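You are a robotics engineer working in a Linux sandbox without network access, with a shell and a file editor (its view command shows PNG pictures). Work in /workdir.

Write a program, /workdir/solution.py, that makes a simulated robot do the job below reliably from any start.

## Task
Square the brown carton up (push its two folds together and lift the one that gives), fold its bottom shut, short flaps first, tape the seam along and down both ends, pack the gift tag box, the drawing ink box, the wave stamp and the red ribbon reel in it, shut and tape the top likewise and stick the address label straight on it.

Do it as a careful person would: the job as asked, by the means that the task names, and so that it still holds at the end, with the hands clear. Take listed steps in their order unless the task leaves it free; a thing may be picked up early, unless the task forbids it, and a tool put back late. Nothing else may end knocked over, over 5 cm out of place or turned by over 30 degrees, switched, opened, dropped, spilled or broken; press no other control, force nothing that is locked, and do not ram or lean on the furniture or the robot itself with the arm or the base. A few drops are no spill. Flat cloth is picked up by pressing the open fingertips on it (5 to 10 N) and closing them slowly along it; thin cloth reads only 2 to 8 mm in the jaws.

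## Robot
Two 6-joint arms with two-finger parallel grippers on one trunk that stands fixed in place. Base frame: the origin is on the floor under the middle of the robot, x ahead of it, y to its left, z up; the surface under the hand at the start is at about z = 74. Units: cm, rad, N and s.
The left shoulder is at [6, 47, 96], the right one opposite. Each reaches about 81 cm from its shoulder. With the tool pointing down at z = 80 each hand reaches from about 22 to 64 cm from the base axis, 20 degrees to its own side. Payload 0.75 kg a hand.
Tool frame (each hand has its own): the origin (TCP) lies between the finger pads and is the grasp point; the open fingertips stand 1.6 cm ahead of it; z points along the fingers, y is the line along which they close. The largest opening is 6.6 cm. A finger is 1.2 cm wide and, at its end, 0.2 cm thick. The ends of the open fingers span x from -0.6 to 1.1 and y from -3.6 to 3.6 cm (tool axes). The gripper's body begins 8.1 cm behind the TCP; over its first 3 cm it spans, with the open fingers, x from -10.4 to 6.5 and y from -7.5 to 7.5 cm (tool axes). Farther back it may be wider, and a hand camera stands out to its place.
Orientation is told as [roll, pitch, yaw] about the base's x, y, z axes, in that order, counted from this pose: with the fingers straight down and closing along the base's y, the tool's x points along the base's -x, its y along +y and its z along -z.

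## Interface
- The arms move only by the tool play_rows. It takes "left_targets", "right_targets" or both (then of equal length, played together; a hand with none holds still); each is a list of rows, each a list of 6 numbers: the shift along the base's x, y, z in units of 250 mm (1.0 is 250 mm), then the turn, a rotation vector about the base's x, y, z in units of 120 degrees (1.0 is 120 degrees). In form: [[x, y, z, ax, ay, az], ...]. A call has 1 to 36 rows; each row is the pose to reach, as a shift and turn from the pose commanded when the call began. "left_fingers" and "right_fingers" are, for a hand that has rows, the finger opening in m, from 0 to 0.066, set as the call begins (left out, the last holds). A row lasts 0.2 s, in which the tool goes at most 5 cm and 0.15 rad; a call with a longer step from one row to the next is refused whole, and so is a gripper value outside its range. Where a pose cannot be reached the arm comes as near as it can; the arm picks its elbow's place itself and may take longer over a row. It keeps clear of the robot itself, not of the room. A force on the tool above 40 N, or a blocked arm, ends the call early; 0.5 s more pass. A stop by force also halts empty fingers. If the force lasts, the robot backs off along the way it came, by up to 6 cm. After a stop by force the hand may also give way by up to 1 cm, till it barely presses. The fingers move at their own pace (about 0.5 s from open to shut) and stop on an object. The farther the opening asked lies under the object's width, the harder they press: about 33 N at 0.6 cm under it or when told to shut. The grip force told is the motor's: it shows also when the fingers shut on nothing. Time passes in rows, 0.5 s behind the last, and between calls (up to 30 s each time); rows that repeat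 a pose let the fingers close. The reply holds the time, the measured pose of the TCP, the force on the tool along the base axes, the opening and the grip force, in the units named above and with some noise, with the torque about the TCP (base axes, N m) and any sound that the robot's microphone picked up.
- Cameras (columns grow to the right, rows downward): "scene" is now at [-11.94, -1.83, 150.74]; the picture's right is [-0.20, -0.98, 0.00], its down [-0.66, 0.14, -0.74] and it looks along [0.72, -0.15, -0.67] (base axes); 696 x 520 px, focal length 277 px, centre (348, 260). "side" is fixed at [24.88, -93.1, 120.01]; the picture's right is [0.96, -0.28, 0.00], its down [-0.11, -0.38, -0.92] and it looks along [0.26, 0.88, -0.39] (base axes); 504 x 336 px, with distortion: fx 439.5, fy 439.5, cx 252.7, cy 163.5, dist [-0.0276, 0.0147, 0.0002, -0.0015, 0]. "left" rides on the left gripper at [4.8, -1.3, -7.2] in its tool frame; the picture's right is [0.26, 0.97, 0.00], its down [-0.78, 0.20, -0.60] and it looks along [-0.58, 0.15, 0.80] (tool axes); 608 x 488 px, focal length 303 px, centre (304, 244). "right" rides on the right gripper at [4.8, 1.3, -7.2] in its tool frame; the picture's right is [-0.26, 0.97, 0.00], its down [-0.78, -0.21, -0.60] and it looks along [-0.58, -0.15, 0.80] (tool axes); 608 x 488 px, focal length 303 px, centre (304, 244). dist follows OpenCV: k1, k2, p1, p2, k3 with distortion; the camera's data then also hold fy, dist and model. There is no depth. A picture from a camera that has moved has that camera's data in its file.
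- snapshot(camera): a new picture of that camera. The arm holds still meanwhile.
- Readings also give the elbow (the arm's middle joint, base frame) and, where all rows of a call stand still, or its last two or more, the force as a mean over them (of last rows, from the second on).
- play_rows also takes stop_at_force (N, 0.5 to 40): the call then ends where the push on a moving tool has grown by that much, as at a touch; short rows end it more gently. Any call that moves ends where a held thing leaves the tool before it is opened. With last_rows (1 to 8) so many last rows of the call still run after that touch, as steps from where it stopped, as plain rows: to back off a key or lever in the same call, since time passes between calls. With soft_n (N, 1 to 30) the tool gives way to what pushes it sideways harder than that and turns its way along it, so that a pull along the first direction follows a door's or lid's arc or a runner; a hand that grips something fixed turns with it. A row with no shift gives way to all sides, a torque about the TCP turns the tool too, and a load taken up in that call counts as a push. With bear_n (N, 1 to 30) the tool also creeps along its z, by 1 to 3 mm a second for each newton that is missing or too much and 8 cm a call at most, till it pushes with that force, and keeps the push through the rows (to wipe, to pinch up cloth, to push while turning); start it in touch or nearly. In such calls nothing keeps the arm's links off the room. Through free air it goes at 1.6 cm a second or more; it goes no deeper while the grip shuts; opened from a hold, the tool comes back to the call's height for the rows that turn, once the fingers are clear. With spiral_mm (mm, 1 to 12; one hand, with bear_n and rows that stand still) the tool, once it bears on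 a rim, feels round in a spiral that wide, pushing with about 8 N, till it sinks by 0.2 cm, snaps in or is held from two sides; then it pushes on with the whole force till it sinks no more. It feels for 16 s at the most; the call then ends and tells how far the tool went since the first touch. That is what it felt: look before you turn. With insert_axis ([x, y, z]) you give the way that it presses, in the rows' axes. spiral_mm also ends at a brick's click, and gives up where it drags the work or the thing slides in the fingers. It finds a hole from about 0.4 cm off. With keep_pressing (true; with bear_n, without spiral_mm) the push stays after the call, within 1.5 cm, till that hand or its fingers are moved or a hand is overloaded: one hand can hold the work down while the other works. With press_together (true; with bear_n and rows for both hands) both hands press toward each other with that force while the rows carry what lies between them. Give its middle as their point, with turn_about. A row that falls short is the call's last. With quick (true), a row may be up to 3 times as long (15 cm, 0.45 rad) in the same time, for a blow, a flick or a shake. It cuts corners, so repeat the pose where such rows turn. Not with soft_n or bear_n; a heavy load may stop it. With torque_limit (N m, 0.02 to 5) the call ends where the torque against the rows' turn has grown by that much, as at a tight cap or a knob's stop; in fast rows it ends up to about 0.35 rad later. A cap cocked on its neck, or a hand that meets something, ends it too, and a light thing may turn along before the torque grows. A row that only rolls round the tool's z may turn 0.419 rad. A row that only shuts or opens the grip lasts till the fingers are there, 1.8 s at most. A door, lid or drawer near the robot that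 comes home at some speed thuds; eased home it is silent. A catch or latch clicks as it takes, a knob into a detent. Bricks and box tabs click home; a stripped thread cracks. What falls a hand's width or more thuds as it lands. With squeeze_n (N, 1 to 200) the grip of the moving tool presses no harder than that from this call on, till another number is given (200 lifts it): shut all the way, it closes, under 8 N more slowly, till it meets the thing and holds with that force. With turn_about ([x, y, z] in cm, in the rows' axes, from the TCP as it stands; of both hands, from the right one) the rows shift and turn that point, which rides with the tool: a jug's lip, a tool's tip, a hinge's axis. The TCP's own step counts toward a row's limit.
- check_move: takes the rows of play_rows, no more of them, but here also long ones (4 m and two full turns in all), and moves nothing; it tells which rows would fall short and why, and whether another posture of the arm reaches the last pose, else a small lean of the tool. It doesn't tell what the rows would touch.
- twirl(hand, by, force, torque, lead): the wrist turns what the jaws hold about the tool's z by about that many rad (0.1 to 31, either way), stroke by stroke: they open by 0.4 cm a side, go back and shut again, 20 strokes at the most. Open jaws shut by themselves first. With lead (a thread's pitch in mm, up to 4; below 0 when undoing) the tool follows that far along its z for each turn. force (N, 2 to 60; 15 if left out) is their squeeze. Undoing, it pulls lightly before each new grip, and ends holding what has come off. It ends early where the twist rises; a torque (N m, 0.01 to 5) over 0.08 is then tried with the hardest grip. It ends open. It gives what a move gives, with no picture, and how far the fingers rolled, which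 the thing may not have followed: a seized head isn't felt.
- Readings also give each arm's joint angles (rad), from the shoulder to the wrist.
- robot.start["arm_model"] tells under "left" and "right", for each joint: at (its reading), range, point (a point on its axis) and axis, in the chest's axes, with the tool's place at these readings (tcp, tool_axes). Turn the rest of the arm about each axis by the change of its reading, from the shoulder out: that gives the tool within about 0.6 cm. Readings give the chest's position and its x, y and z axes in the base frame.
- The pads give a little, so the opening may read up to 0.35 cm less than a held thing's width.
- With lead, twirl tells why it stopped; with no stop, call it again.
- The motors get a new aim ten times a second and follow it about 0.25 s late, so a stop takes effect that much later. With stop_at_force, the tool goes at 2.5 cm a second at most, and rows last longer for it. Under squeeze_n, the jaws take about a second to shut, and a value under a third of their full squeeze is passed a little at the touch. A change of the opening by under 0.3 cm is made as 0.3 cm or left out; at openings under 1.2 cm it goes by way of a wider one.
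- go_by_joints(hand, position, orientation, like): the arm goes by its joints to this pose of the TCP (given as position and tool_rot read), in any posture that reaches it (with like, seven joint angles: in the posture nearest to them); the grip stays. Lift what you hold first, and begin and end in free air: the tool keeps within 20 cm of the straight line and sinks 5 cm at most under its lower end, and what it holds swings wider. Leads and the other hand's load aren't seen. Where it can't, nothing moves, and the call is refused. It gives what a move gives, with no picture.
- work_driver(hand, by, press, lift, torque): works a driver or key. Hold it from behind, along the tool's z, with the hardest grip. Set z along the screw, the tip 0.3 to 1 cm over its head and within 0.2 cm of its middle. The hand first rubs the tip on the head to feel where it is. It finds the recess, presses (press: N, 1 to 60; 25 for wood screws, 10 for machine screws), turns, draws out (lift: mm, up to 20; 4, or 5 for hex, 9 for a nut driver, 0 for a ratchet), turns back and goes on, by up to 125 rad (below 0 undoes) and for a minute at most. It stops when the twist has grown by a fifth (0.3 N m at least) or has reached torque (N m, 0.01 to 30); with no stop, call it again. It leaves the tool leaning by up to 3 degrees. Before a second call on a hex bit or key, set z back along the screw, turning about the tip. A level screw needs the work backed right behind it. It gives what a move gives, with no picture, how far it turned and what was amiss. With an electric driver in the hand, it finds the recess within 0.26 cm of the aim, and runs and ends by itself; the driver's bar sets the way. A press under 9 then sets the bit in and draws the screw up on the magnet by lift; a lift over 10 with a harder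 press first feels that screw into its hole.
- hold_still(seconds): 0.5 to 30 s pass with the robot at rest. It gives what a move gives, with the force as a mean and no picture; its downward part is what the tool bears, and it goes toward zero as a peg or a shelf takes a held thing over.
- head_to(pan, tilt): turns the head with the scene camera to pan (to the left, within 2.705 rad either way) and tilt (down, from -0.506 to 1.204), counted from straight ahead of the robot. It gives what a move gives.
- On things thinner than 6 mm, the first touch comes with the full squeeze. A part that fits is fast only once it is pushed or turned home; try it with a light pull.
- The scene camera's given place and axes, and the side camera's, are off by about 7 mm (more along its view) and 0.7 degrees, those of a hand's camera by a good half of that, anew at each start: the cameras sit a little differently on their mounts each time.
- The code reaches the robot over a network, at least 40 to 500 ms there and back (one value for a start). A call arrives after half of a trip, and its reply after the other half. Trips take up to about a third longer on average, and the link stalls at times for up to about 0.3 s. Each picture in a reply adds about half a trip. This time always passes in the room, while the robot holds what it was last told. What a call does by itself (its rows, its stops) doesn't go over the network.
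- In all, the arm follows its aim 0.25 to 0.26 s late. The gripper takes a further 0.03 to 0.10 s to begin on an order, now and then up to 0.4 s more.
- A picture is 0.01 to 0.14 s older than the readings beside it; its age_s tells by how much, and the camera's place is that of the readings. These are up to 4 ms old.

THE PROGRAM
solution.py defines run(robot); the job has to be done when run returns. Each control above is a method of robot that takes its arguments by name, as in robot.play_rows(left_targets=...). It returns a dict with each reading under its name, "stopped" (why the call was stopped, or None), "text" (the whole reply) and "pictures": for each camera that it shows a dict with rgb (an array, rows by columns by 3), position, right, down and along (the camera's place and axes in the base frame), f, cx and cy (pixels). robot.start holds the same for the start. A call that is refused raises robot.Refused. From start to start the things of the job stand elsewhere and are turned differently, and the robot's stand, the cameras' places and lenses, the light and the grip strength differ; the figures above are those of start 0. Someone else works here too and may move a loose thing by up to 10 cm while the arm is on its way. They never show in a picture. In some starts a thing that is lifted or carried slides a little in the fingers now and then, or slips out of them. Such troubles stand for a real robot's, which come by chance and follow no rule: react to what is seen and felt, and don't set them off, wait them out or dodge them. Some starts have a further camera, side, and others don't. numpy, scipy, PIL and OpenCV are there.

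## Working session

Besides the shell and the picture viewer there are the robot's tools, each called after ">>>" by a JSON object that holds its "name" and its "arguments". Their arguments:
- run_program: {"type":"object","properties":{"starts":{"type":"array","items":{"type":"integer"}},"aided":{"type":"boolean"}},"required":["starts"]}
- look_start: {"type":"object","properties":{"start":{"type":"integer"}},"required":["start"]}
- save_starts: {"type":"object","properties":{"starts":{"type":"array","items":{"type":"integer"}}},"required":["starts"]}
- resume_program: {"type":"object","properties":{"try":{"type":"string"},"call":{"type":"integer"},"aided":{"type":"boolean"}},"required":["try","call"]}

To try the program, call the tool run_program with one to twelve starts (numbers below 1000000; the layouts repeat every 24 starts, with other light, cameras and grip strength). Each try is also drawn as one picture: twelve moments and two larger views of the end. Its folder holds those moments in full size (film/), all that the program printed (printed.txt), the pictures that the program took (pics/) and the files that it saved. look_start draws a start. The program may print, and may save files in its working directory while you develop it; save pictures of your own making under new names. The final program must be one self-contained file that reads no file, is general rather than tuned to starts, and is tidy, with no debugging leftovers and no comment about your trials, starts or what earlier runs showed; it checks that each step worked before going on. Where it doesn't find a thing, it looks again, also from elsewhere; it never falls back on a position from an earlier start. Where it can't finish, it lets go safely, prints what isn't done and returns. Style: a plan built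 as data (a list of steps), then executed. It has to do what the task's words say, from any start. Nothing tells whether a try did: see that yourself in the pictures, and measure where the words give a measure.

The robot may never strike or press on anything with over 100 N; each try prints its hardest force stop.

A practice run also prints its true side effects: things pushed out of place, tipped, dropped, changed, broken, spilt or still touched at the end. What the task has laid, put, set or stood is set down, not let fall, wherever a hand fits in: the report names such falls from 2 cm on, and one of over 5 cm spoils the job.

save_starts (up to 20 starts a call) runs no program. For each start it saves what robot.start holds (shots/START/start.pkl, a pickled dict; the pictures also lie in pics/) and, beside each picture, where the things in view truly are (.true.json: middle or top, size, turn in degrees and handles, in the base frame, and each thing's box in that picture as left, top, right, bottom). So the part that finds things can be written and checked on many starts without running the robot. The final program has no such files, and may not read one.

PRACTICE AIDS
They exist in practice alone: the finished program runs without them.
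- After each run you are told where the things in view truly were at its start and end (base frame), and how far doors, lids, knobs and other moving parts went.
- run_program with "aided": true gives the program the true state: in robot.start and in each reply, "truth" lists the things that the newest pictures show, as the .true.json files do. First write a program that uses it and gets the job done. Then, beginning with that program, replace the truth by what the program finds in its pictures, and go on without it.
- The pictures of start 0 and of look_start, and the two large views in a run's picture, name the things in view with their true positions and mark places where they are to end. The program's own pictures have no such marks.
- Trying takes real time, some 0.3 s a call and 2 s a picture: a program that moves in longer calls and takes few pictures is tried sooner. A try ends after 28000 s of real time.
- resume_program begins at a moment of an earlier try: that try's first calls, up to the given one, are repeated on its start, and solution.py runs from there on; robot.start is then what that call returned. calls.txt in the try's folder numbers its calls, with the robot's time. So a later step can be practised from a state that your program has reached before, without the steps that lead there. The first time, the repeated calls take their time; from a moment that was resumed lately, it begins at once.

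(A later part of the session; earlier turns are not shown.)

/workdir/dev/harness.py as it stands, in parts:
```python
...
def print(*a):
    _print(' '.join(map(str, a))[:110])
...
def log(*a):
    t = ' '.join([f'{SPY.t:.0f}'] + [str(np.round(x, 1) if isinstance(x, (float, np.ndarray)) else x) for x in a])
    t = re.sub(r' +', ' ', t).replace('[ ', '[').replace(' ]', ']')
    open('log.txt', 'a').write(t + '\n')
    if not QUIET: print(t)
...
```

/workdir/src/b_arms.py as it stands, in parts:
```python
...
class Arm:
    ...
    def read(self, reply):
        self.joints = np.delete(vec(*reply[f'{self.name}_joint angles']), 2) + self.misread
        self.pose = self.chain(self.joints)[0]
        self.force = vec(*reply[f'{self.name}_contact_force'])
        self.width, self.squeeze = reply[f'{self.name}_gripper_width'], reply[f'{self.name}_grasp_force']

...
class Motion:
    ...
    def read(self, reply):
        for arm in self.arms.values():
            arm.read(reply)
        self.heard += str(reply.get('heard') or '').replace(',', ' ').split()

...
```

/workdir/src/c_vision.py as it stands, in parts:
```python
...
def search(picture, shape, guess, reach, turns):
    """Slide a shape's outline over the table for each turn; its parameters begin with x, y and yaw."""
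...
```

```bash
cd /workdir; cat > tmp/ne3.py <<'EOF'
import glob,re,sys,numpy as np
num=r'(-?[\d.]+)'
for s_ in sys.argv[2:]:
    d='/workdir/runs/%s_start%s'%(sys.argv[1],s_)
    T=open(d+'/text.txt').read()
    snd=[(float(re.search(r't: ([\d.]+)',b)[1]),re.search(r'heard: (.*)',b)[1]) for b in T.split('\n#') if 'heard: ' in b and re.search(r't: ([\d.]+)',b)]
    cur=None;prev=0;out=[]
    for l in open(d+'/log.txt'):
        if ' blues ' in l or 'TROUBLE in tape' in l or 'TROUBLE in check' in l:
            if out: print(s_,' '.join(out)); out=[]
            if len(l.split())<6 or 'TROUBLE' in l: print('    ',l[:110].strip())
        m=re.search(r'^(\d+) stage '+num+' '+num+' '+num+' w '+num,l)
        if m: t=int(m[1]); cur=[float(x) for x in m.groups()[1:]]; s=''.join(''.join(w[0] for w in x.replace(',',' ').split()) for tt,x in snd if max(prev,t-3.2)+0.5<tt<=t+0.5); prev=t; continue
        m=re.search(r'gun est \[([^\]]*)\].*TRUE \[([^\]]*)\] bank '+num+' yaw '+num+' lean '+num+r' F \[([^\]]*)\]',l)
        if m and cur:
            e,tr,F=[np.array([float(x) for x in m[i].split()]) for i in (1,2,6)]
            if cur[0]<=-10.3 and cur[2]>=46 and cur[:3]!=[-11.6,-5.8,46]: out.append(f'({tr[0]:.1f} {tr[2]:.1f} y{m[4]} F{F[0]:.0f} {s})'.replace(' )',')'))
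            if cur[0]==-10.3: out.insert(0,f'{t} w{cur[3]}')
            cur=None
EOF
python3 tmp/ne3.py 093 4 18 101 14 22 96
```

```text
     736 TROUBLE in tape the bottom : the tape does not stick ['tape_seam:2155', 'start_tape:2097']
     766 TROUBLE in tape the bottom : the tape gun is not to be seen in the hand ['tape_seam:2155', 'start_tape:209
4 918 w2.3 (-9.0 1.1 y-4 F2) (-12.0 1.4 y-3 F3) (-11.6 -0.3 y-2 F0) (-11.5 -1.7 y-3 F-5) (-11.6 -3.2 y-8 F-2) (-11.6 -5.1 y-8 F-5) (-11.5 -2.3 y-9 F-5) (-11.6 -2.7 y-9 F-5) (-11.4 -4.3 y-8 F-5) (-11.6 -1.4 y-9 F-5) (-11.7 -1.8 y-10 F-5) (-11.6 -3.6 y-10 F-5) (-11.6 -4.4 y-10 F-2) (-11.7 -5.3 y-10 F-6)
     1058 TROUBLE in check the bottom tape : the tape does not stick ['check_tape:2200', 'tape_seam:2155', 'start_t
     1131 TROUBLE in check the bottom tape : the tape does not stick ['check_tape:2200', 'tape_seam:2155', 'start_t
     1160 TROUBLE in check the bottom tape : the tape gun is not to be seen in the hand ['check_tape:2200', 'tape_s
     1187 TROUBLE in check the bottom tape : the tape gun is not to be seen in the hand ['check_tape:2200', 'tape_s
18 679 w2.2 (-9.2 1.2 y-1 F4 r) (-11.3 2.1 y0 F4) (-11.5 0.3 y-1 F1) (-11.0 0.5 y0 F-8) (-11.0 0.5 y0 F-8) (-11.7 -4.2 y-2 F-2) (-11.6 -1.3 y-2 F-4) (-11.7 -1.6 y-3 F-4 r) (-11.7 -3.3 y-3 F-5 r) (-11.7 -4.7 y-3 F-5 r) (-11.5 -5.9 y-3 F-6)
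     735 blues -40 -39 -38
18 1274 w2.2 (-9.1 1.1 y1 F3 r) (-11.4 2.0 y2 F2) (-11.3 0.3 y1 F-1) (-11.0 0.4 y2 F-9) (-11.1 0.4 y3 F-8) (-11.0 0.4 y4 F-9) (-11.0 0.4 y2 F-6) (-11.0 0.4 y2 F-4) (-11.7 -3.9 y-1 F-3) (-11.6 -0.9 y-1 F-7) (-11.6 -1.2 y-3 F-4) (-11.5 -2.6 y-3 F-6) (-11.6 -3.4 y-5 F-1) (-11.7 -4.5 y-6 F-4)
     1336 blues -11 -3 2
18 1437 w2.3 (-8.1 1.1 y1 F5 r) (-10.6 1.8 y1 F3) (-11.0 0.4 y2 F-2) (-11.0 0.4 y2 F-10 r) (-11.0 0.4 y5 F-8) (-10.9 0.3 y6 F-9) (-11.1 0.4 y5 F-6) (-11.6 -8.6 y-4 F-0)
     1491 blues 0 0 1
18 1583 w2.3 (-8.6 1.1 y1 F3) (-11.1 2.0 y1 F4 r) (-11.5 -0.1 y1 F-1) (-11.5 -1.7 y-1 F-6 r) (-11.7 -3.7 y-7 F-3 r) (-11.8 -5.0 y-6 F-5 r) (-11.7 -6.7 y-5 F-3 sr) (-11.7 -7.9 y-5 F-5)
     1634 blues -23 -23 -23
101 693 w2.2 (-8.8 1.2 y-2 F3 r) (-11.1 2.0 y-2 F3) (-11.1 0.4 y-1 F-1) (-10.9 0.5 y-1 F-10) (-11.0 0.5 y-1 F-9) (-10.9 0.5 y0 F-10) (-10.9 0.5 y-4 F-5) (-10.9 0.5 y-2 F-6) (-10.9 0.5 y-1 F-10) (-10.9 0.4 y-3 F-5) (-11.0 0.4 y-3 F-6) (-10.9 0.5 y-2 F-7) (-11.0 0.4 y-1 F-7) (-10.9 0.5 y-1 F-9)
     758 blues 1 0 -1
101 858 w2.2 (-9.1 1.2 y0 F3 r) (-11.5 1.9 y0 F2) (-11.6 0.1 y0 F-0) (-11.7 -1.7 y0 F-6 r) (-11.6 -2.8 y-1 F-6 r) (-11.5 -4.4 y-1 F-5 r) (-11.5 -5.8 y-1 F-4) (-11.6 -7.1 y-1 F-6)
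     914 blues -63 -61 -60
101 1480 w2.2 (-9.6 1.1 y1 F3 r) (-12.1 2.2 y1 F3) (-11.8 0.4 y1 F1) (-10.9 0.6 y2 F-6) (-10.9 0.6 y3 F-7) (-10.8 0.5 y5 F-9) (-7.5 1.2 y0 F-2) (-7.4 1.2 y1 F0 r) (-5.7 1.2 y2 F0 r) (-4.8 1.2 y3 F-2 r) (-3.0 1.8 y-1 F-3)
     1510 TROUBLE in tape the top : stopped in row 5 (right hand): the arm was blocked; the commanded pose is now t
101 1602 w2.2 (-8.2 1.2 y1 F2 r) (-11.1 1.4 y0 F3) (-11.0 0.5 y2 F-1 r) (-10.9 0.6 y2 F-8) (-10.9 0.5 y3 F-7) (-10.9 0.5 y5 F-8) (-10.6 0.8 y2 F-5) (-10.5 0.8 y2 F-6) (-10.6 0.7 y3 F-9) (-7.7 1.3 y-1 F-0) (-7.5 1.1 y-1 F0) (-6.0 1.2 y0 F-0) (-4.9 1.1 y0 F2 sr) (-3.7 1.4 y-1 F-0)
     1668 blues -28 -8 1
     1684 TROUBLE in check the top tape : the right arm cannot follow its path at [53. -52. 90.] ['check_tape:2200'
     1692 blues -27 -8 1
     1698 TROUBLE in check the top tape : the right arm cannot follow its path at [53. -52. 90.] ['check_tape:2200'
     1706 blues -29 -10 -1
     1712 TROUBLE in check the top tape : the right arm cannot follow its path at [53. -52. 90.] ['check_tape:2200'
     1721 blues -28 -6 2
     1727 TROUBLE in check the top tape : the right arm cannot follow its path at [53. -52. 90.] ['check_tape:2200'
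14 901 w2.3 (-9.1 1.2 y0 F2 r) (-12.1 1.5 y0 F3) (-12.2 -0.4 y1 F0) (-11.6 -1.7 y0 F-5) (-11.6 -3.4 y-2 F-5 r) (-11.5 -5.1 y-2 F-6 r) (-11.6 -6.7 y-1 F-4) (-11.6 -7.8 y-2 F-5)
     968 blues -61 -58 -52
14 1651 w2.2 (-9.6 1.2 y1 F2) (-12.1 2.0 y2 F3) (-12.2 -0.1 y1 F0) (-11.4 -0.0 y1 F-6 r) (-11.7 -2.8 y1 F-3 r) (-11.5 -4.4 y1 F-3 r) (-11.6 -6.0 y1 F-3 sr) (-11.5 -7.2 y1 F-3 r)
     1716 blues -61 -62 -59
22 585 w2.2 (-12.7 -1.2 y-1 F1) (-13.1 1.0 y1 F2) (-13.3 -1.0 y2 F1) (-11.6 -1.2 y1 F-6) (-11.7 -2.6 y1 F-4 r) (-11.7 -4.4 y1 F-5 r) (-11.6 -6.1 y2 F-4) (-11.7 -7.3 y1 F-6)
     635 blues -45 -45 -45
     1097 TROUBLE in tape the top : the tape gun is not to be seen in the hand ['tape_seam:2155', 'start_tape:2090'
22 1182 w2.2 (-12.0 -0.6 y-1 F2) (-12.2 1.3 y1 F3) (-12.7 -0.6 y1 F1) (-11.8 -1.0 y0 F-4 r) (-11.6 -2.6 y1 F-5 r) (-11.6 -4.2 y0 F-6 r) (-11.5 -5.9 y0 F-3 sr) (-11.6 -7.1 y0 F-4 r)
     1231 blues -12 -14 -15
96 766 w2.2 (-10.1 1.0 y1 F1 r) (-11.9 1.8 y1 F3) (-12.0 -0.2 y1 F-0) (-11.6 -0.2 y1 F-7 r) (-11.7 -2.7 y-1 F-4 r) (-11.6 -4.1 y-2 F-5 r) (-11.6 -5.7 y-2 F-6) (-11.6 -7.1 y-2 F-5)
     827 blues -29 -29 -29
96 1449 w2.2 (-9.7 1.2 y2 F3 r) (-12.7 1.6 y2 F3) (-12.3 -0.3 y2 F2) (-11.5 -0.2 y2 F-5 r) (-11.6 -2.7 y2 F-4 r) (-11.5 -4.0 y2 F-5 r) (-11.5 -5.5 y2 F-2 sr) (-11.6 -6.6 y2 F-2 r)
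     1509 blues -19 -23 -25
```

```bash
cd /workdir; wc -l src/*.py; cat src/g_carton.py
```

```text
   131 src/a_geometry.py
   352 src/b_arms.py
   287 src/c_vision.py
   105 src/d_things.py
   185 src/e_job.py
   371 src/f_handling.py
   507 src/g_carton.py
   551 src/h_tape.py
    99 src/z_plan.py
  2588 total


# ---------------------------------------------------------------- squaring the carton

FLAT_Y, FLAT_HEADING = -16.5, 18.0
ASTRIDE = 3.0


def on_flat(tube, along, across, z=TABLE + 1.6):
    return placed(vec(along, across, 0), tube, z)


def lay_out_carton(job):
    """Slide the flat carton to where both hands reach its folds, pressing on it with the fingertips."""
    wanted = vec(max(42.5, job.edge + 8.5), FLAT_Y, FLAT_HEADING)
    for _ in range(7):
        job.park()
        tube = find_flat_carton(job.look())
        if tube is None:
            raise Trouble('the flat carton is not to be seen')
        job.tube = tube
        distance, turn = norm(tube[:2] - wanted[:2]), wanted[2] - tube[2]
        log('flat', tube); tc()
        if distance < 1.8 and abs(turn) < 6:
            return
        stages = [tube[:3] + (wanted - tube[:3]) * share for share in np.linspace(0, 1, 5)]
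        spots = {'left': (-3, 6, -62, 42), 'right': (-3, -16, 45, 25)}
        ways = {hand: [tip_at(on_flat(stage, along, across), aim(heading, tilt)) for stage in stages]
                for hand, (along, across, heading, tilt) in spots.items()}
        if job.left.posture_for(ways['left'])[0] < 0.05 or distance > 5:
            ways = {'right': [tip_at(on_flat(vec(*stage[:2], tube[2]), 0, -7), aim(45, 25)) for stage in stages]}
        job.travel({hand: [shifted(way[0], UP * 2)] + way for hand, way in ways.items()}, job.floor, dict.fromkeys(ways, 0))
        drag(job, ways, 7)
    raise Trouble('the flat carton does not slide into place')


def fold_point(tube, angle):
    """The outside of the upper right fold when the side walls stand at this angle."""
    across = -LENGTH / 2 - WIDTH * cosd(angle) - np.interp(angle, (0, 90, 150), (0.3, 0.2, 0))
    return on_flat(tube, 0, across, TABLE + BOARD + WIDTH * sind(angle) + np.interp(angle, (2, 40, 90), (-0.1, 0.2, 0.35)))


def right_hand_at(tube, point, tilt, width):
    """The right hand leaning to the left, with its front fingertip at a point and the other one behind and below it."""
    front = level(tube[2] + 90) * cosd(tilt) + UP * sind(tilt)
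    return tip_at(point - front * (width / 2 + 0.1), aim(tube[2] + 90, tilt, -90))


def astride(tube, angle, back=0.0, above=0.0):
    """The right hand with one fingertip on the top wall and the other finger against the fold."""
    tilt = np.interp(angle, (90, 150), (42, 22))
    overlap = ASTRIDE * (cosd(tilt) + sind(tilt) / tand(max(angle, 90 - tilt)))
    point = at_height(fold_point(tube, angle), TABLE + 2 * BOARD + WIDTH * sind(angle) + above)
    return right_hand_at(tube, point + level(tube[2] + 90) * (overlap - back), tilt, ASTRIDE)


def facing_fold(tube, angle, distance):
    """The open right hand with the fold midway between its fingertips, so far ahead of them."""
    axes = aim(tube[2] + 90, 42, -90)
    return tip_at(fold_point(tube, angle) - axes[:, 2] * distance, axes)


def left_stop(tube, tilt, back=0.0):
    """The left fingertips on the table at the lower left fold."""
    return tip_at(on_flat(tube, 0, LENGTH / 2 + 0.4 + back, TABLE + 0.1), aim(FLAT_HEADING - 100, tilt, -90))


def wall_angle(job, reach=4, turns=(0,)):
    """Find the carton lying on its side; returns how far its side walls stand open."""
    picture = job.look()
    fits = [locate(picture, tube_shape, vec(*job.tube[:3], angle, TABLE), reach, turns, (2, 2, 5, 12, 0)) for angle in (2, 18, 34, 55, 76, 94)]
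    fit = max(fits, key=lambda fit: fit.edges * fit.fill)
    fit = refine(picture, tube_shape, fit.values, (1, 1, 3, 8, 0), slack=1)
    log('tube', fit.values, fit.edges, fit.fill, fit.shown); tc()
    if not fit.good or fit.edges < 0.65:
        raise Trouble('the carton is not to be seen')
    job.tube = fit.values
    job.floor = max(LOW_FLOOR, TABLE + WIDTH * sind(min(job.tube[3], 90)) + 4)
    return job.tube[3]


def find_tube(job):
    job.park()
    return wall_angle(job, 13, range(-40, 41, 8))


def lift_fold(job):
    """Push the two folds of the flat carton together and lift the right one, till it stays somewhat open."""
    tube = job.tube
    leftward, stop = level(tube[2] + 90), left_stop(tube, 31)
    first = right_hand_at(tube, fold_point(tube, 2), 32, 1.3)
    first = shifted(first, UP * (TABLE + TIP * cosd(32) + 0.85 * sind(32) - first[0][2]))
    outside = {'left': left_stop(tube, 31, 1.7), 'right': shifted(first, -leftward * 1.7)}
    job.travel({'left': [shifted(outside['left'], UP * 4), stop, left_stop(tube, 43)],
                'right': [shifted(outside['right'], UP * 4)] + [astride(tube, angle) for angle in (10, 60, 110, 140)]},
               LOW_FLOOR, {'left': 0, 'right': 1.3})
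    job.settle(*HANDS)
    job.press(outside, 2)
    job.move({'left': stop, 'right': first}, speed=2, hold=1, push={'left': -leftward * 3 - UP * 3, 'right': leftward * 3 - UP})
    job.stay(HANDS, 6, push={'left': -leftward * 17 - UP * 7, 'right': leftward * 17})
    arms('folds')
    job.floor = TABLE + WIDTH + 4
    for angle, force, speed in ((7, 17, 2), (14, 13, 2.5), (25, 11, 3), (40, 9, 4), (55, 7, 4), (68, 6, 4), (45, 2, 6)):
        push = unit(stop[0] - fold_point(tube, angle)) * force
        job.move({'left': stop, 'right': right_hand_at(tube, fold_point(tube, angle), 32, 1.3)}, speed=speed, hold=1,
                 push={'left': -at_height(push, 0) - UP * 6, 'right': push})
    job.move({'right': right_hand_at(tube, fold_point(tube, 20) - leftward * 2, 32, 1.3)}, speed=6, push={'right': NONE})
    job.stay(['left'], 2, push={'left': NONE})
    job.move({'left': shifted(stop, leftward * 3 + UP * 5), 'right': facing_fold(tube, 25, 7)}, fingers={'right': 5.5})
    if wall_angle(job, 10) < 10:
        raise Trouble('the fold has not lifted')


def push_back(job):
    """Push the carton back to the right where it has crept away."""
    tube = job.tube
    way = [left_stop(tube, 45, back) for back in (2.5, FLAT_Y - tube[1])]
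    job.travel({'left': [shifted(way[0], UP * 3)] + way}, job.floor, {'left': 0})
    job.settle('left')
    job.press({'left': way[0]}, 2)
    job.move({'left': way[1]}, speed=5, hold=1, push={'left': NONE})
    job.move({'left': shifted(left_stop(tube, 45, FLAT_Y - tube[1] + 4), UP * 3)}, speed=8)
    tube[:2] += level(tube[2] + 90)[:2] * (FLAT_Y - tube[1])


def straddle_fold(job):
    """Put the left hand at the lower left fold as a stop, and the right one astride the upper right fold."""
    tube = job.tube
    angle, stop = tube[3], left_stop(tube, 43)
    job.travel({'left': [shifted(left_stop(tube, 43, 2), UP * 4), stop],
                'right': [facing_fold(tube, angle, 5)] + [astride(tube, stage) for stage in (angle, 90, 140)]},
               job.floor, {'left': 0, 'right': 5.5})
    job.settle(*HANDS)
    job.press({'left': left_stop(tube, 43, 2)}, 2)
    job.move({'left': stop, 'right': facing_fold(tube, angle, 1)}, speed=4, push={'left': -UP * 2})
    job.move({'right': facing_fold(tube, angle, -1.5)}, speed=4)
    job.move({'right': astride(tube, angle, 0.5)}, speed=3, fingers={'right': ASTRIDE})


def push_open(job):
    """Push the side walls upright, then bear on the top so that the carton stays without the stop."""
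    tube, arm = job.tube, job.right
    leftward, stop = level(tube[2] + 90), left_stop(tube, 43)

    def push_to(angle):
        force = np.interp(angle, (20, 60), (7, 5))
        job.move({'left': stop, 'right': astride(tube, angle)}, speed=4,
                 push={'left': -leftward * force - UP * 2, 'right': leftward * force - UP * np.interp(angle, (30, 86), (1, 8))})
        arms(f'{angle:.0f}')

    job.floor = TABLE + WIDTH + 4
    for angle in np.linspace(tube[3], 92, math.ceil(abs(92 - tube[3]) / 15) + 1):
        push_to(angle)
    seen = wall_angle(job)
    if seen < 70:
        raise Trouble('the side walls have not come up')
    if seen < 88:
        angle += 92 - seen
        push_to(angle)
    for _ in range(6):
        job.stay(HANDS, 3, push={'left': NONE, 'right': leftward * 5 - UP * 12})
        arms('bear', ['right'])
        if arm.force[2] > 17:
            break
        arm.trim = arm.trim - UP * np.clip((21 - arm.force[2]) / 15, 0.3, 0.8)
    job.move({'left': [shifted(stop, leftward + UP * 0.7), shifted(stop, leftward * 14 + UP * 12)]}, speed=12)
    job.tube = tube
    return angle


def bend(job, angle):
    """Bend the carton past square as far as it goes and let it spring back."""
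    tube, arm = job.tube, job.right
    for stage in np.linspace(angle, 139, 6)[1:]:
        arm.trim = arm.trim * np.interp(stage, (110, 135), (1, 0.6))
        push = level(tube[2] + 90) * np.interp(stage, (90, 115), (5, 2)) - UP * np.interp(stage, (100, 135), (12, 9))
        job.move({'right': astride(tube, stage)}, speed=5, push={'right': push})
        arms(f'{stage:.0f}', ['right'])
    job.stay(['right'], 17)
    arm.trim = NONE
    job.move({'right': [astride(tube, 139 - 54 * share, 1.5 * share, 2 * share) for share in np.linspace(0.2, 1, 5)]},
             speed=7, push={'right': NONE}, fingers={'right': 5})
    job.move({'right': facing_fold(tube, 88, 7)}, fingers={'right': WIDEST})


def square_carton(job):
    for _ in range(7):
        angle = find_tube(job)
        if angle > 85:
            return
        if job.tube[1] > FLAT_Y + 9:
            push_back(job)
            continue
        if angle < 10:
            lift_fold(job)
        straddle_fold(job)
        bend(job, push_open(job))
    raise Trouble('the carton does not stay square')


# ---------------------------------------------------------------- turning the carton

ON_FLAPS, ON_BOTTOM, HALF_HEIGHT = TABLE + 12.1, TABLE + 5.25, 5.25


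@dataclass
class Box:
    """The standing carton; folds as in box_shape."""
    middle: np.ndarray
    heading: float
    skew: float = 0.0
    folds: np.ndarray = field(default_factory=lambda: np.zeros(4))

    @property
    def along(self):
        return level(self.heading)

    @property
    def across(self):
        return level(self.heading + 90)

    @property
    def top(self):
        return self.middle + UP * HALF_HEIGHT

    @property
    def on_flaps(self):
        return self.middle[2] > ON_BOTTOM + 1

    def hinge(self, flap):
        """The middle of an upper flap's hinge and the way out of the carton there."""
        sign, across = (1, -1)[flap % 2], level(self.heading + 90 - self.skew)
        if flap < 2:
            return self.middle + across * sign * (WIDTH + BOARD) / 2 + UP * LONG_HINGE, self.across * sign
        return self.middle + self.along * sign * (LENGTH + BOARD) / 2 + UP * SHORT_HINGE, np.cross(across, UP) * sign


def fit_box(picture, box, reach, turn):
    shape, guess = box_shape(box.middle[2]), vec(*box.middle[:2], box.heading, 0, *box.folds)
    guesses = [search(picture, shape, guess, reach, turns) for turns in ([0], range(-turn, turn + 1, 6))]
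    guesses += [guesses[0] + np.eye(8)[2] * turn for turn in (-8, 8)]
    fits = [refine(picture, shape, start, (2, 2, 8, 8, 10, 10, 10, 10), slack=2) for start in guesses]
    return refine(picture, shape, max(fits, key=lambda fit: fit.edges * fit.fill).values, (1, 1, 5, 5, 8, 8, 8, 8), slack=1)


def is_clear(fit):
    log('box', fit.values, fit.edges, fit.fill, fit.shown); tc()
    return fit.good and fit.edges > 0.65


def find_box(job, park=HANDS):
    if park:
        job.park(*park)
    for reach, turn in ((12, 30), (28, 84)):
        fit = fit_box(job.look(), job.box, reach, turn)
        if is_clear(fit):
            break
    if not fit.good:
        raise Trouble('the carton is not to be seen')
    job.box = Box(at_height(fit.values, job.box.middle[2]), fit.values[2], fit.values[3], fit.values[4:])
    job.floor = job.box.middle[2] + LONG_HINGE + FLAP * max(0, *map(cosd, job.box.folds)) + 2.5
    return job.box


def check_unmoved(job):
    """With the hands nearly there, make sure that the carton still stands where it was seen."""
    box = job.box
    fit = fit_box(job.look(), box, 12, 30)
    if is_clear(fit) and (norm(fit.values[:2] - box.middle[:2]) > 2.5 or abs(fit.values[2] - box.heading) > 10):
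        raise Trouble('the carton has been moved')


def work_spot(job, y):
    return vec(np.clip(job.edge + 9.5, 43.5, 44.5), y, 0)


def tip_up(job):
    """Pinch the near flap of the top wall and swing the carton up by a quarter turn."""
    tube = job.tube
    middle, end = on_flat(tube, 0, -WIDTH / 2 * cosd(tube[3]), TABLE + BOARD + WIDTH / 2), work_spot(job, -14.5)
    pinch = yawed(tube[2]) @ vec(-10.7, -1 - WIDTH / 2 * cosd(tube[3]), 7.25)

    def pose(turn, clear=0.0, back=0.0):
        axes = yawed((20 - tube[2]) * turn / 90) @ about(level(tube[2] + 90), turn)
        height = TABLE + clear + (ON_FLAPS - TABLE) * sind(turn) + (BOARD + WIDTH / 2) * cosd(turn)
        return at_height(middle + (end - middle) * turn / 90, height) + axes @ (pinch - level(tube[2]) * back), axes @ aim(tube[2] + 50, 90, 90)

    carry = [pose(turn, 3) for turn in range(0, 91, 15)]
    job.travel({'right': [pose(0, back=5), pose(0)] + carry + [pose(90, -0.3)]}, job.floor, {'right': 4.5})
    job.settle('right')
    job.move({'right': pose(0)}, speed=6, hold=1)
    job.grip('right', 0, 4, squeeze_n=200)
    if not 0.05 < job.right.width < 0.8:
        raise Trouble('the flap is not in the fingers')
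    job.box, job.floor = Box(at_height(end, ON_FLAPS), -70), ON_FLAPS + 15
    job.move({'right': carry}, speed=7, spin=0.4, hold=3)
    job.move({'right': pose(90, -0.3)}, speed=3, hold=2)
    job.grip('right', 3.5, 3)
    job.move({'right': pose(90, back=5)}, speed=8)


def stands(job):
    job.park()
    return job.box is not None and is_clear(fit_box(job.look(), job.box, 12, 30))


def stand_up(job):
    for _ in range(4):
        if stands(job):
            job.tube = None
            return
        job.box = None
        square_carton(job)
        tip_up(job)
    raise Trouble('the carton does not stand')


def each_hand(pairs):
    return {hand: [pair[hand] for pair in pairs] for hand in pairs[0]}


def swinging_way(box, shift, turn, flap, roll, lean):
    """From above an upper flap down to where it is pinched, then along with the carton.  lean: the hand's, in the flap's plane."""
    (hinge, outward), fold = box.hinge(flap), box.folds[flap]
    rise = UP * cosd(fold) - outward * sind(fold)
    axes = about(outward * cosd(fold) + UP * sind(fold), lean) @ aim(heading_of(outward), fold, roll)
    way = [(box.middle + shift * share + yawed(turn * share) @ (hinge - box.middle + rise * (FLAP - 2)), yawed(turn * share) @ axes)
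           for share in np.linspace(0, 1, 7)]
    return [shifted(way[0], rise * 5), *way, shifted(way[-1], yawed(turn) @ rise * 5)]


def swing(job, spot, heading, flap):
    """Pinch a standing flap, this one if it can be reached, and slide the carton to a spot and a heading; False if none can."""
    box = job.box
    shift, turn = at_height(spot - box.middle, 0), heading - box.heading
    flaps = [k for k in dict.fromkeys((flap, 1, 0, 2, 3)) if box.folds[k] < (30 if k < 2 else 20)]
    options = []
    for k, hand, roll, lean in itertools.product(flaps, HANDS, (90, -90), (0, 20, -20)):
        way = swinging_way(box, shift, turn, k, roll, lean)
        room = job.arms[hand].posture_for(way)[0]
        liking = 1 + (k == flap) + (hand == 'right') + 3 * (box.folds[k] < 20) + 0.5 * (lean == 0)
        options.append((min(room, 0.4) + (room > 0.02) * liking, hand, way))
    best, hand, way = max(options, key=lambda option: option[0], default=(-1, None, None))
    if best < -0.05:
        return False
    job.travel({hand: way}, job.floor, {hand: 6.2})
    job.settle(hand)
    job.move({hand: way[1]}, speed=8)
    job.grip(hand, 0, 4, squeeze_n=200)
    log('pinch', hand, job.arms[hand].width)
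    if not 0.05 < job.arms[hand].width < 0.8:
        raise Trouble('the flap is not in the fingers')
    job.box = Box(box.middle + shift, heading, box.skew, box.folds)
    job.move({hand: way[2:-1]}, speed=8, spin=0.5, hold=1)
    job.settle(hand, within=0.5, free=(1, 1, 0))
    job.grip(hand, 3, 2)
    job.move({hand: way[-1]})
    return True


def is_placed(job, y, heading, slack):
    return norm((job.box.middle - work_spot(job, y))[:2]) < slack and abs(job.box.heading - heading) < 2.5 * slack


def bring_box(job, y, heading, flap, slacks=(1.8, 2.7, 3.2, 3.5)):
    for slack in slacks:
        box = find_box(job)
        if is_placed(job, y, heading, slack):
            return box
        if not swing(job, work_spot(job, y), heading, flap):
            slide(job, y, heading, 7)
    raise Trouble('the carton does not come into place')


def turn_round(job):
    """Turn the carton till its ends face the hands, and count its sides from there."""
    box = bring_box(job, -14.5, 110, 3)
    box.heading, box.folds = box.heading - 180, box.folds[[1, 0, 3, 2]]


# ---------------------------------------------------------------- folding

# How a hand that does not fold holds the carton by its flap: (the flap's angle, share of the way up it, push downward).
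AT_WALL, CLAMPED = (0, 0, 0), (92, 1, 9)


def fold_in(job, flaps, tilt, left_turn, force, folding, brace=AT_WALL):
    """Fold in one or both of two opposite flaps; False if they do not give.  folding: the hands that fold."""
    hinges, (braced_angle, braced_share, bearing) = dict(zip(HANDS, map(job.box.hinge, flaps))), brace
    rests = {hand: min(job.box.folds[flap], 0 if hand in folding else braced_angle) for hand, flap in zip(HANDS, flaps)}
    first = min(rests[hand] for hand in folding)

    def on_flap(hand, angle, clear=0.4, share=1.0):
        (hinge, outward), radius = hinges[hand], np.interp(angle, (0, 60, 95), (5.8, 4.9, 4.6)) * share
        return tip_at(hinge + UP * (radius * cosd(angle) + clear * sind(angle)) - outward * (radius * sind(angle) - clear * cosd(angle)),
                      aim(heading_of(-outward) + left_turn * (hand == 'left'), tilt))

    def hands(angle, clear=0.4, drift=NONE, braced=braced_angle):
        return {hand: shifted(on_flap(hand, angle, clear), drift) if hand in folding else on_flap(hand, braced, clear - 0.1, braced_share)
                for hand in HANDS}

    def pushes(angle, pressing):
        return {hand: -pressing * outward * cosd(angle) - UP * (pressing * sind(angle) if hand in folding else bearing)
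                for hand, (_, outward) in hinges.items()}

    def lag(hand):
        return (job.arms[hand].pose[0] - job.arms[hand].goal[0]) @ hinges[hand][1]

    def keep_up():
        """Trim the commands till the soft joints have caught up; False if they are held back."""
        for _ in range(3):
            if sum(map(lag, HANDS)) > 3 or max(norm(arm.force) for arm in job.arms.values()) > min(32, 13 + 2.2 * force):
                return False
            if max(map(lag, HANDS)) < 0.5:
                break
            for hand, arm in job.arms.items():
                arm.catch_up((1, 1, hand in folding))
            job.stay(HANDS, 2)
        return True

    outside = {hand: on_flap(hand, rests[hand], 3) for hand in HANDS}
    job.travel(each_hand([outside, hands(first), hands(45), hands(98)]), job.floor, {'right': 5.4, 'left': 0 if left_turn else 5.4})
    job.settle(*HANDS)
    check_unmoved(job)
    job.move(hands(first), speed=6, push=pushes(first, 0))
    for angle in [*np.arange(75, first, -15)[::-1], 98]:
        drift = sum((hinges[hand][1] * max(0, lag(hand)) for hand in HANDS if hand not in folding), NONE)
        job.move(hands(angle, drift=drift * (angle < 70)), speed=4, hold=1, push=pushes(angle, force * np.interp(angle - first, (0, 35), (0.3, 1))))
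        giving = angle > 90 or keep_up()
        tc(f'fold {angle:.0f} {brace[0]:.0f}', bool(job.box.on_flaps and left_turn and 20 < angle < 70))
        for arm in job.arms.values():
            arm.trim = arm.trim * np.interp(angle, (30, 45, 60, 75), (1, 0.75, 0.5, 0)) * giving
        if not giving:
            log('no give')
            job.move(outside, speed=6, push=dict.fromkeys(HANDS, NONE))
            return False
    job.stay(HANDS, 10)
    arms('folded')
    job.move(each_hand([hands(angle, clear, braced=min(angle, braced_angle)) for angle, clear in ((70, 1.5), (45, 2))]),
             speed=8, push=dict.fromkeys(HANDS, NONE))
    job.box.folds[[flap for hand, flap in zip(HANDS, flaps) if hand in folding]] = 50
    return True


def crease(job, flap):
    """Straddle an end wall and pinch its half-folded flap far down, so that it springs back to level; False if it did not go."""
    box = job.box
    hinge, outward = box.hinge(flap)

    def pose(width, height):
        return tip_at(hinge + box.across * 1.2 - outward * (width / 2 - max(0.3, width - 3.2)) + UP * height, aim(box.heading + 90, 8))

    job.travel({'right': [pose(4.5, 8), pose(4.5, -3.5)]}, job.floor, {'right': 4.5})
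    job.settle('right')
    job.move({'right': [pose(4.5, 4), pose(4.5, -3.5)]}, speed=6)
    for width, rows in ((3.4, 2), (2.1, 12)):
        job.move({'right': pose(width, -3.5)}, fingers={'right': width}, hold=rows, squeeze_n=14)
    arms('crease', ['right'])
    creased = job.right.width < 2.7 and job.right.pose[0][2] - job.right.goal[0][2] < 1.8
    job.move({'right': pose(4.5, -3.5)}, fingers={'right': 4.5}, hold=1)
    job.move({'right': pose(4.5, 6)}, speed=10)
    return creased


def crease_short_flaps(job):
    for flap in (2, 3):
        for _ in range(4):
            before = job.box.middle
            creased = crease(job, flap)
            if norm(find_box(job).middle - before) < 2.5 and creased:
                job.box.folds[flap] = 88
                break
        else:
            raise Trouble('a short flap does not go down')


def fold_short_flaps(job):
    for _ in range(3):
        before = bring_box(job, -14.5, -70, 1).middle
        if fold_in(job, (3, 2), 58, 0, 3.5, HANDS) and norm(find_box(job).middle - before) < 2.5:
            return crease_short_flaps(job)
    raise Trouble('the short flaps do not fold')


def see_long_flap(job, flap):
    """How far a long flap has stayed folded in."""
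    box, picture, which = find_box(job), job.look(), np.arange(4) == flap
    fits = [refine(picture, box_shape(box.middle[2]), vec(*box.middle[:2], box.heading, box.skew, *np.where(which, fold, box.folds)),
                   (1, 1, 3, 3, *which * 10)) for fold in range(-25, 90, 25)]
    log('flaps', *[(round(fit.values[4 + flap]), round(fit.edges * 100)) for fit in fits])
    box.folds = max(fits, key=lambda fit: fit.edges).values[4:]
    return box.folds[flap]


def fold_long_flap(job, flap, slacks):
    """The near flap comes first: half sprung back, it keeps the short flaps out of the far one's way."""
    if job.box.heading > -50:
        see_long_flap(job, flap)
    for enough, braced in ((43, True), (43, False), (40, True), (40, False), (37, True)):
        box = bring_box(job, -9, -29, 1, slacks)
        other = box.folds[1 - flap]
        # The empty carton on its flaps tips easily: it is held higher up, or held down.
        brace = AT_WALL if not (braced and box.on_flaps) else (other + 10, 0.43, 0) if other < 35 else CLAMPED
        fold_in(job, (0, 1), 52, 25, 9.5 if box.on_flaps else 7.5, (HANDS[flap],), brace)
        if see_long_flap(job, flap) > enough:
            return
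    raise Trouble('a long flap still stands')
```

```bash
cd /workdir; cat src/z_plan.py; cat b.sh
```

```text
# ---------------------------------------------------------------- the plan

ATTEMPTS = 4
PLAN = [
    ('find the things and calibrate the arms', calibrate),
    ('move the tape gun aside', park_gun),
    ('move the near goods aside', move_aside, ('right',)),
    ('lay the flat carton out', lay_out_carton),
    ('move the other goods aside', move_aside, HANDS),
    ('square the carton up', square_carton),
    ('stand it on its top flaps', stand_up),
    ('fold the short bottom flaps', fold_short_flaps),
    ('fold the near long bottom flap', fold_long_flap, 1, (1.8, 2.7, 3.2, 3.5)),
    ('fold the far long bottom flap', fold_long_flap, 0, (3.5,) * 4),
    ('tape the bottom', tape_seam),
    ('lay the tape gun aside', park_gun),
    ('check the bottom tape', check_tape, park_gun),
    ('turn the carton over', turn_over),
    ('spread its long flaps', spread_flaps),
    ('pack the gift tag box', pack, 'gift tag box', 4.7, 2.8, 25, 2),
    ('pack the drawing ink box', pack, 'drawing ink box', 0, -3.7, 0, 0),
    ('pack the wave stamp', pack, 'wave stamp', -4, 2.8, -22, 0),
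    ('pack the red ribbon reel', pack, 'red ribbon reel', 0, 3.2, 0, 0),
    ('turn its ends to the hands', turn_round),
    ('fold the short top flaps', fold_short_flaps),
    ('fold the near long top flap', fold_long_flap, 1, (1.8, 2.7, 3.2, 3.5)),
    ('fold the far long top flap', fold_long_flap, 0, (3.5,) * 4),
    ('tape the top', tape_seam),
    ('put the tape gun back', return_gun),
    ('check the top tape', check_tape, return_gun),
    ('slide the carton away from the label feeder', slide_box, -16, -29),
    ('take the address label', take_label),
    ('lay the label on the top', lay_label),
    ('press the label down', press_label),
    ('check the label with the hands clear', check_label),
]


def note_loss(job, hand):
    """What a hand held has slipped out: it is to be looked for."""
    arm = job.arms[hand]
    if job.held[hand]:
        job.held[hand][0].place = None
    else:
        job.gun = vec(*(arm.pose[0] - gun_axes(job) @ job.gun_hold[0])[:2], heading_of(gun_axes(job)[:, 0]))
    arm.load = job.held[hand] = None


def recover(job):
    """Let go of the carton, bring both hands into free air and set down the goods that they hold."""
    for arm in job.arms.values():
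        arm.trim = arm.bearing = NONE
    job.stay(HANDS, 4, push=dict.fromkeys(HANDS, NONE))
    for hand, arm in job.arms.items():
        if arm.load is not None and arm.width < 1.2:
            note_loss(job, hand)
        if arm.load is None and arm.width > 0.1 and arm.squeeze > 4:
            job.grip(hand, arm.width + 1.5)
        if arm.load is None and arm.goal[0][2] < job.floor:
            job.shift(hand, UP * 2 - arm.goal[1][:, 2] * 2, speed=6)
    job.lift(HANDS, job.floor + 2, speed=7)
    job.take_stock()
    for hand in HANDS:
        if job.held[hand]:
            set_down(job, hand)


def leave_off(job):
    if job.right.load is not None:
        return_gun(job)
    job.park()


def attempt(job, what, act, *arguments):
    try:
        act(job, *arguments)
        return True
    except Exception as trouble:
        print(f'Trouble in "{what}": {trouble}')
        return False


def execute(job, plan):
    for number, step in enumerate(plan):
        for _ in range(ATTEMPTS):
            if attempt(job, *step):
                break
            any(attempt(job, 'recover', recover) for _ in range(ATTEMPTS))
        else:
            attempt(job, 'leave off', leave_off)
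            print('Not done:', '; '.join(what for what, *_ in plan[number:]))
            return
    print('All steps are done.')


def run(robot):
    execute(Job(robot), PLAN)
#!/bin/bash
# b.sh            final build;   b.sh 'python config'   dev build
cd /workdir
cat src/*.py > solution.py
if [ $# -gt 0 ]; then cat dev/harness.py >> solution.py; for a in "$@"; do if [ -f "$a" ]; then cat "$a" >> solution.py; else echo "$a" >> solution.py; fi; done; else python3 dev/strip.py; fi
python3 -c "exec(compile(open('/workdir/solution.py').read(),'solution.py','exec'))" && wc -l solution.py
```

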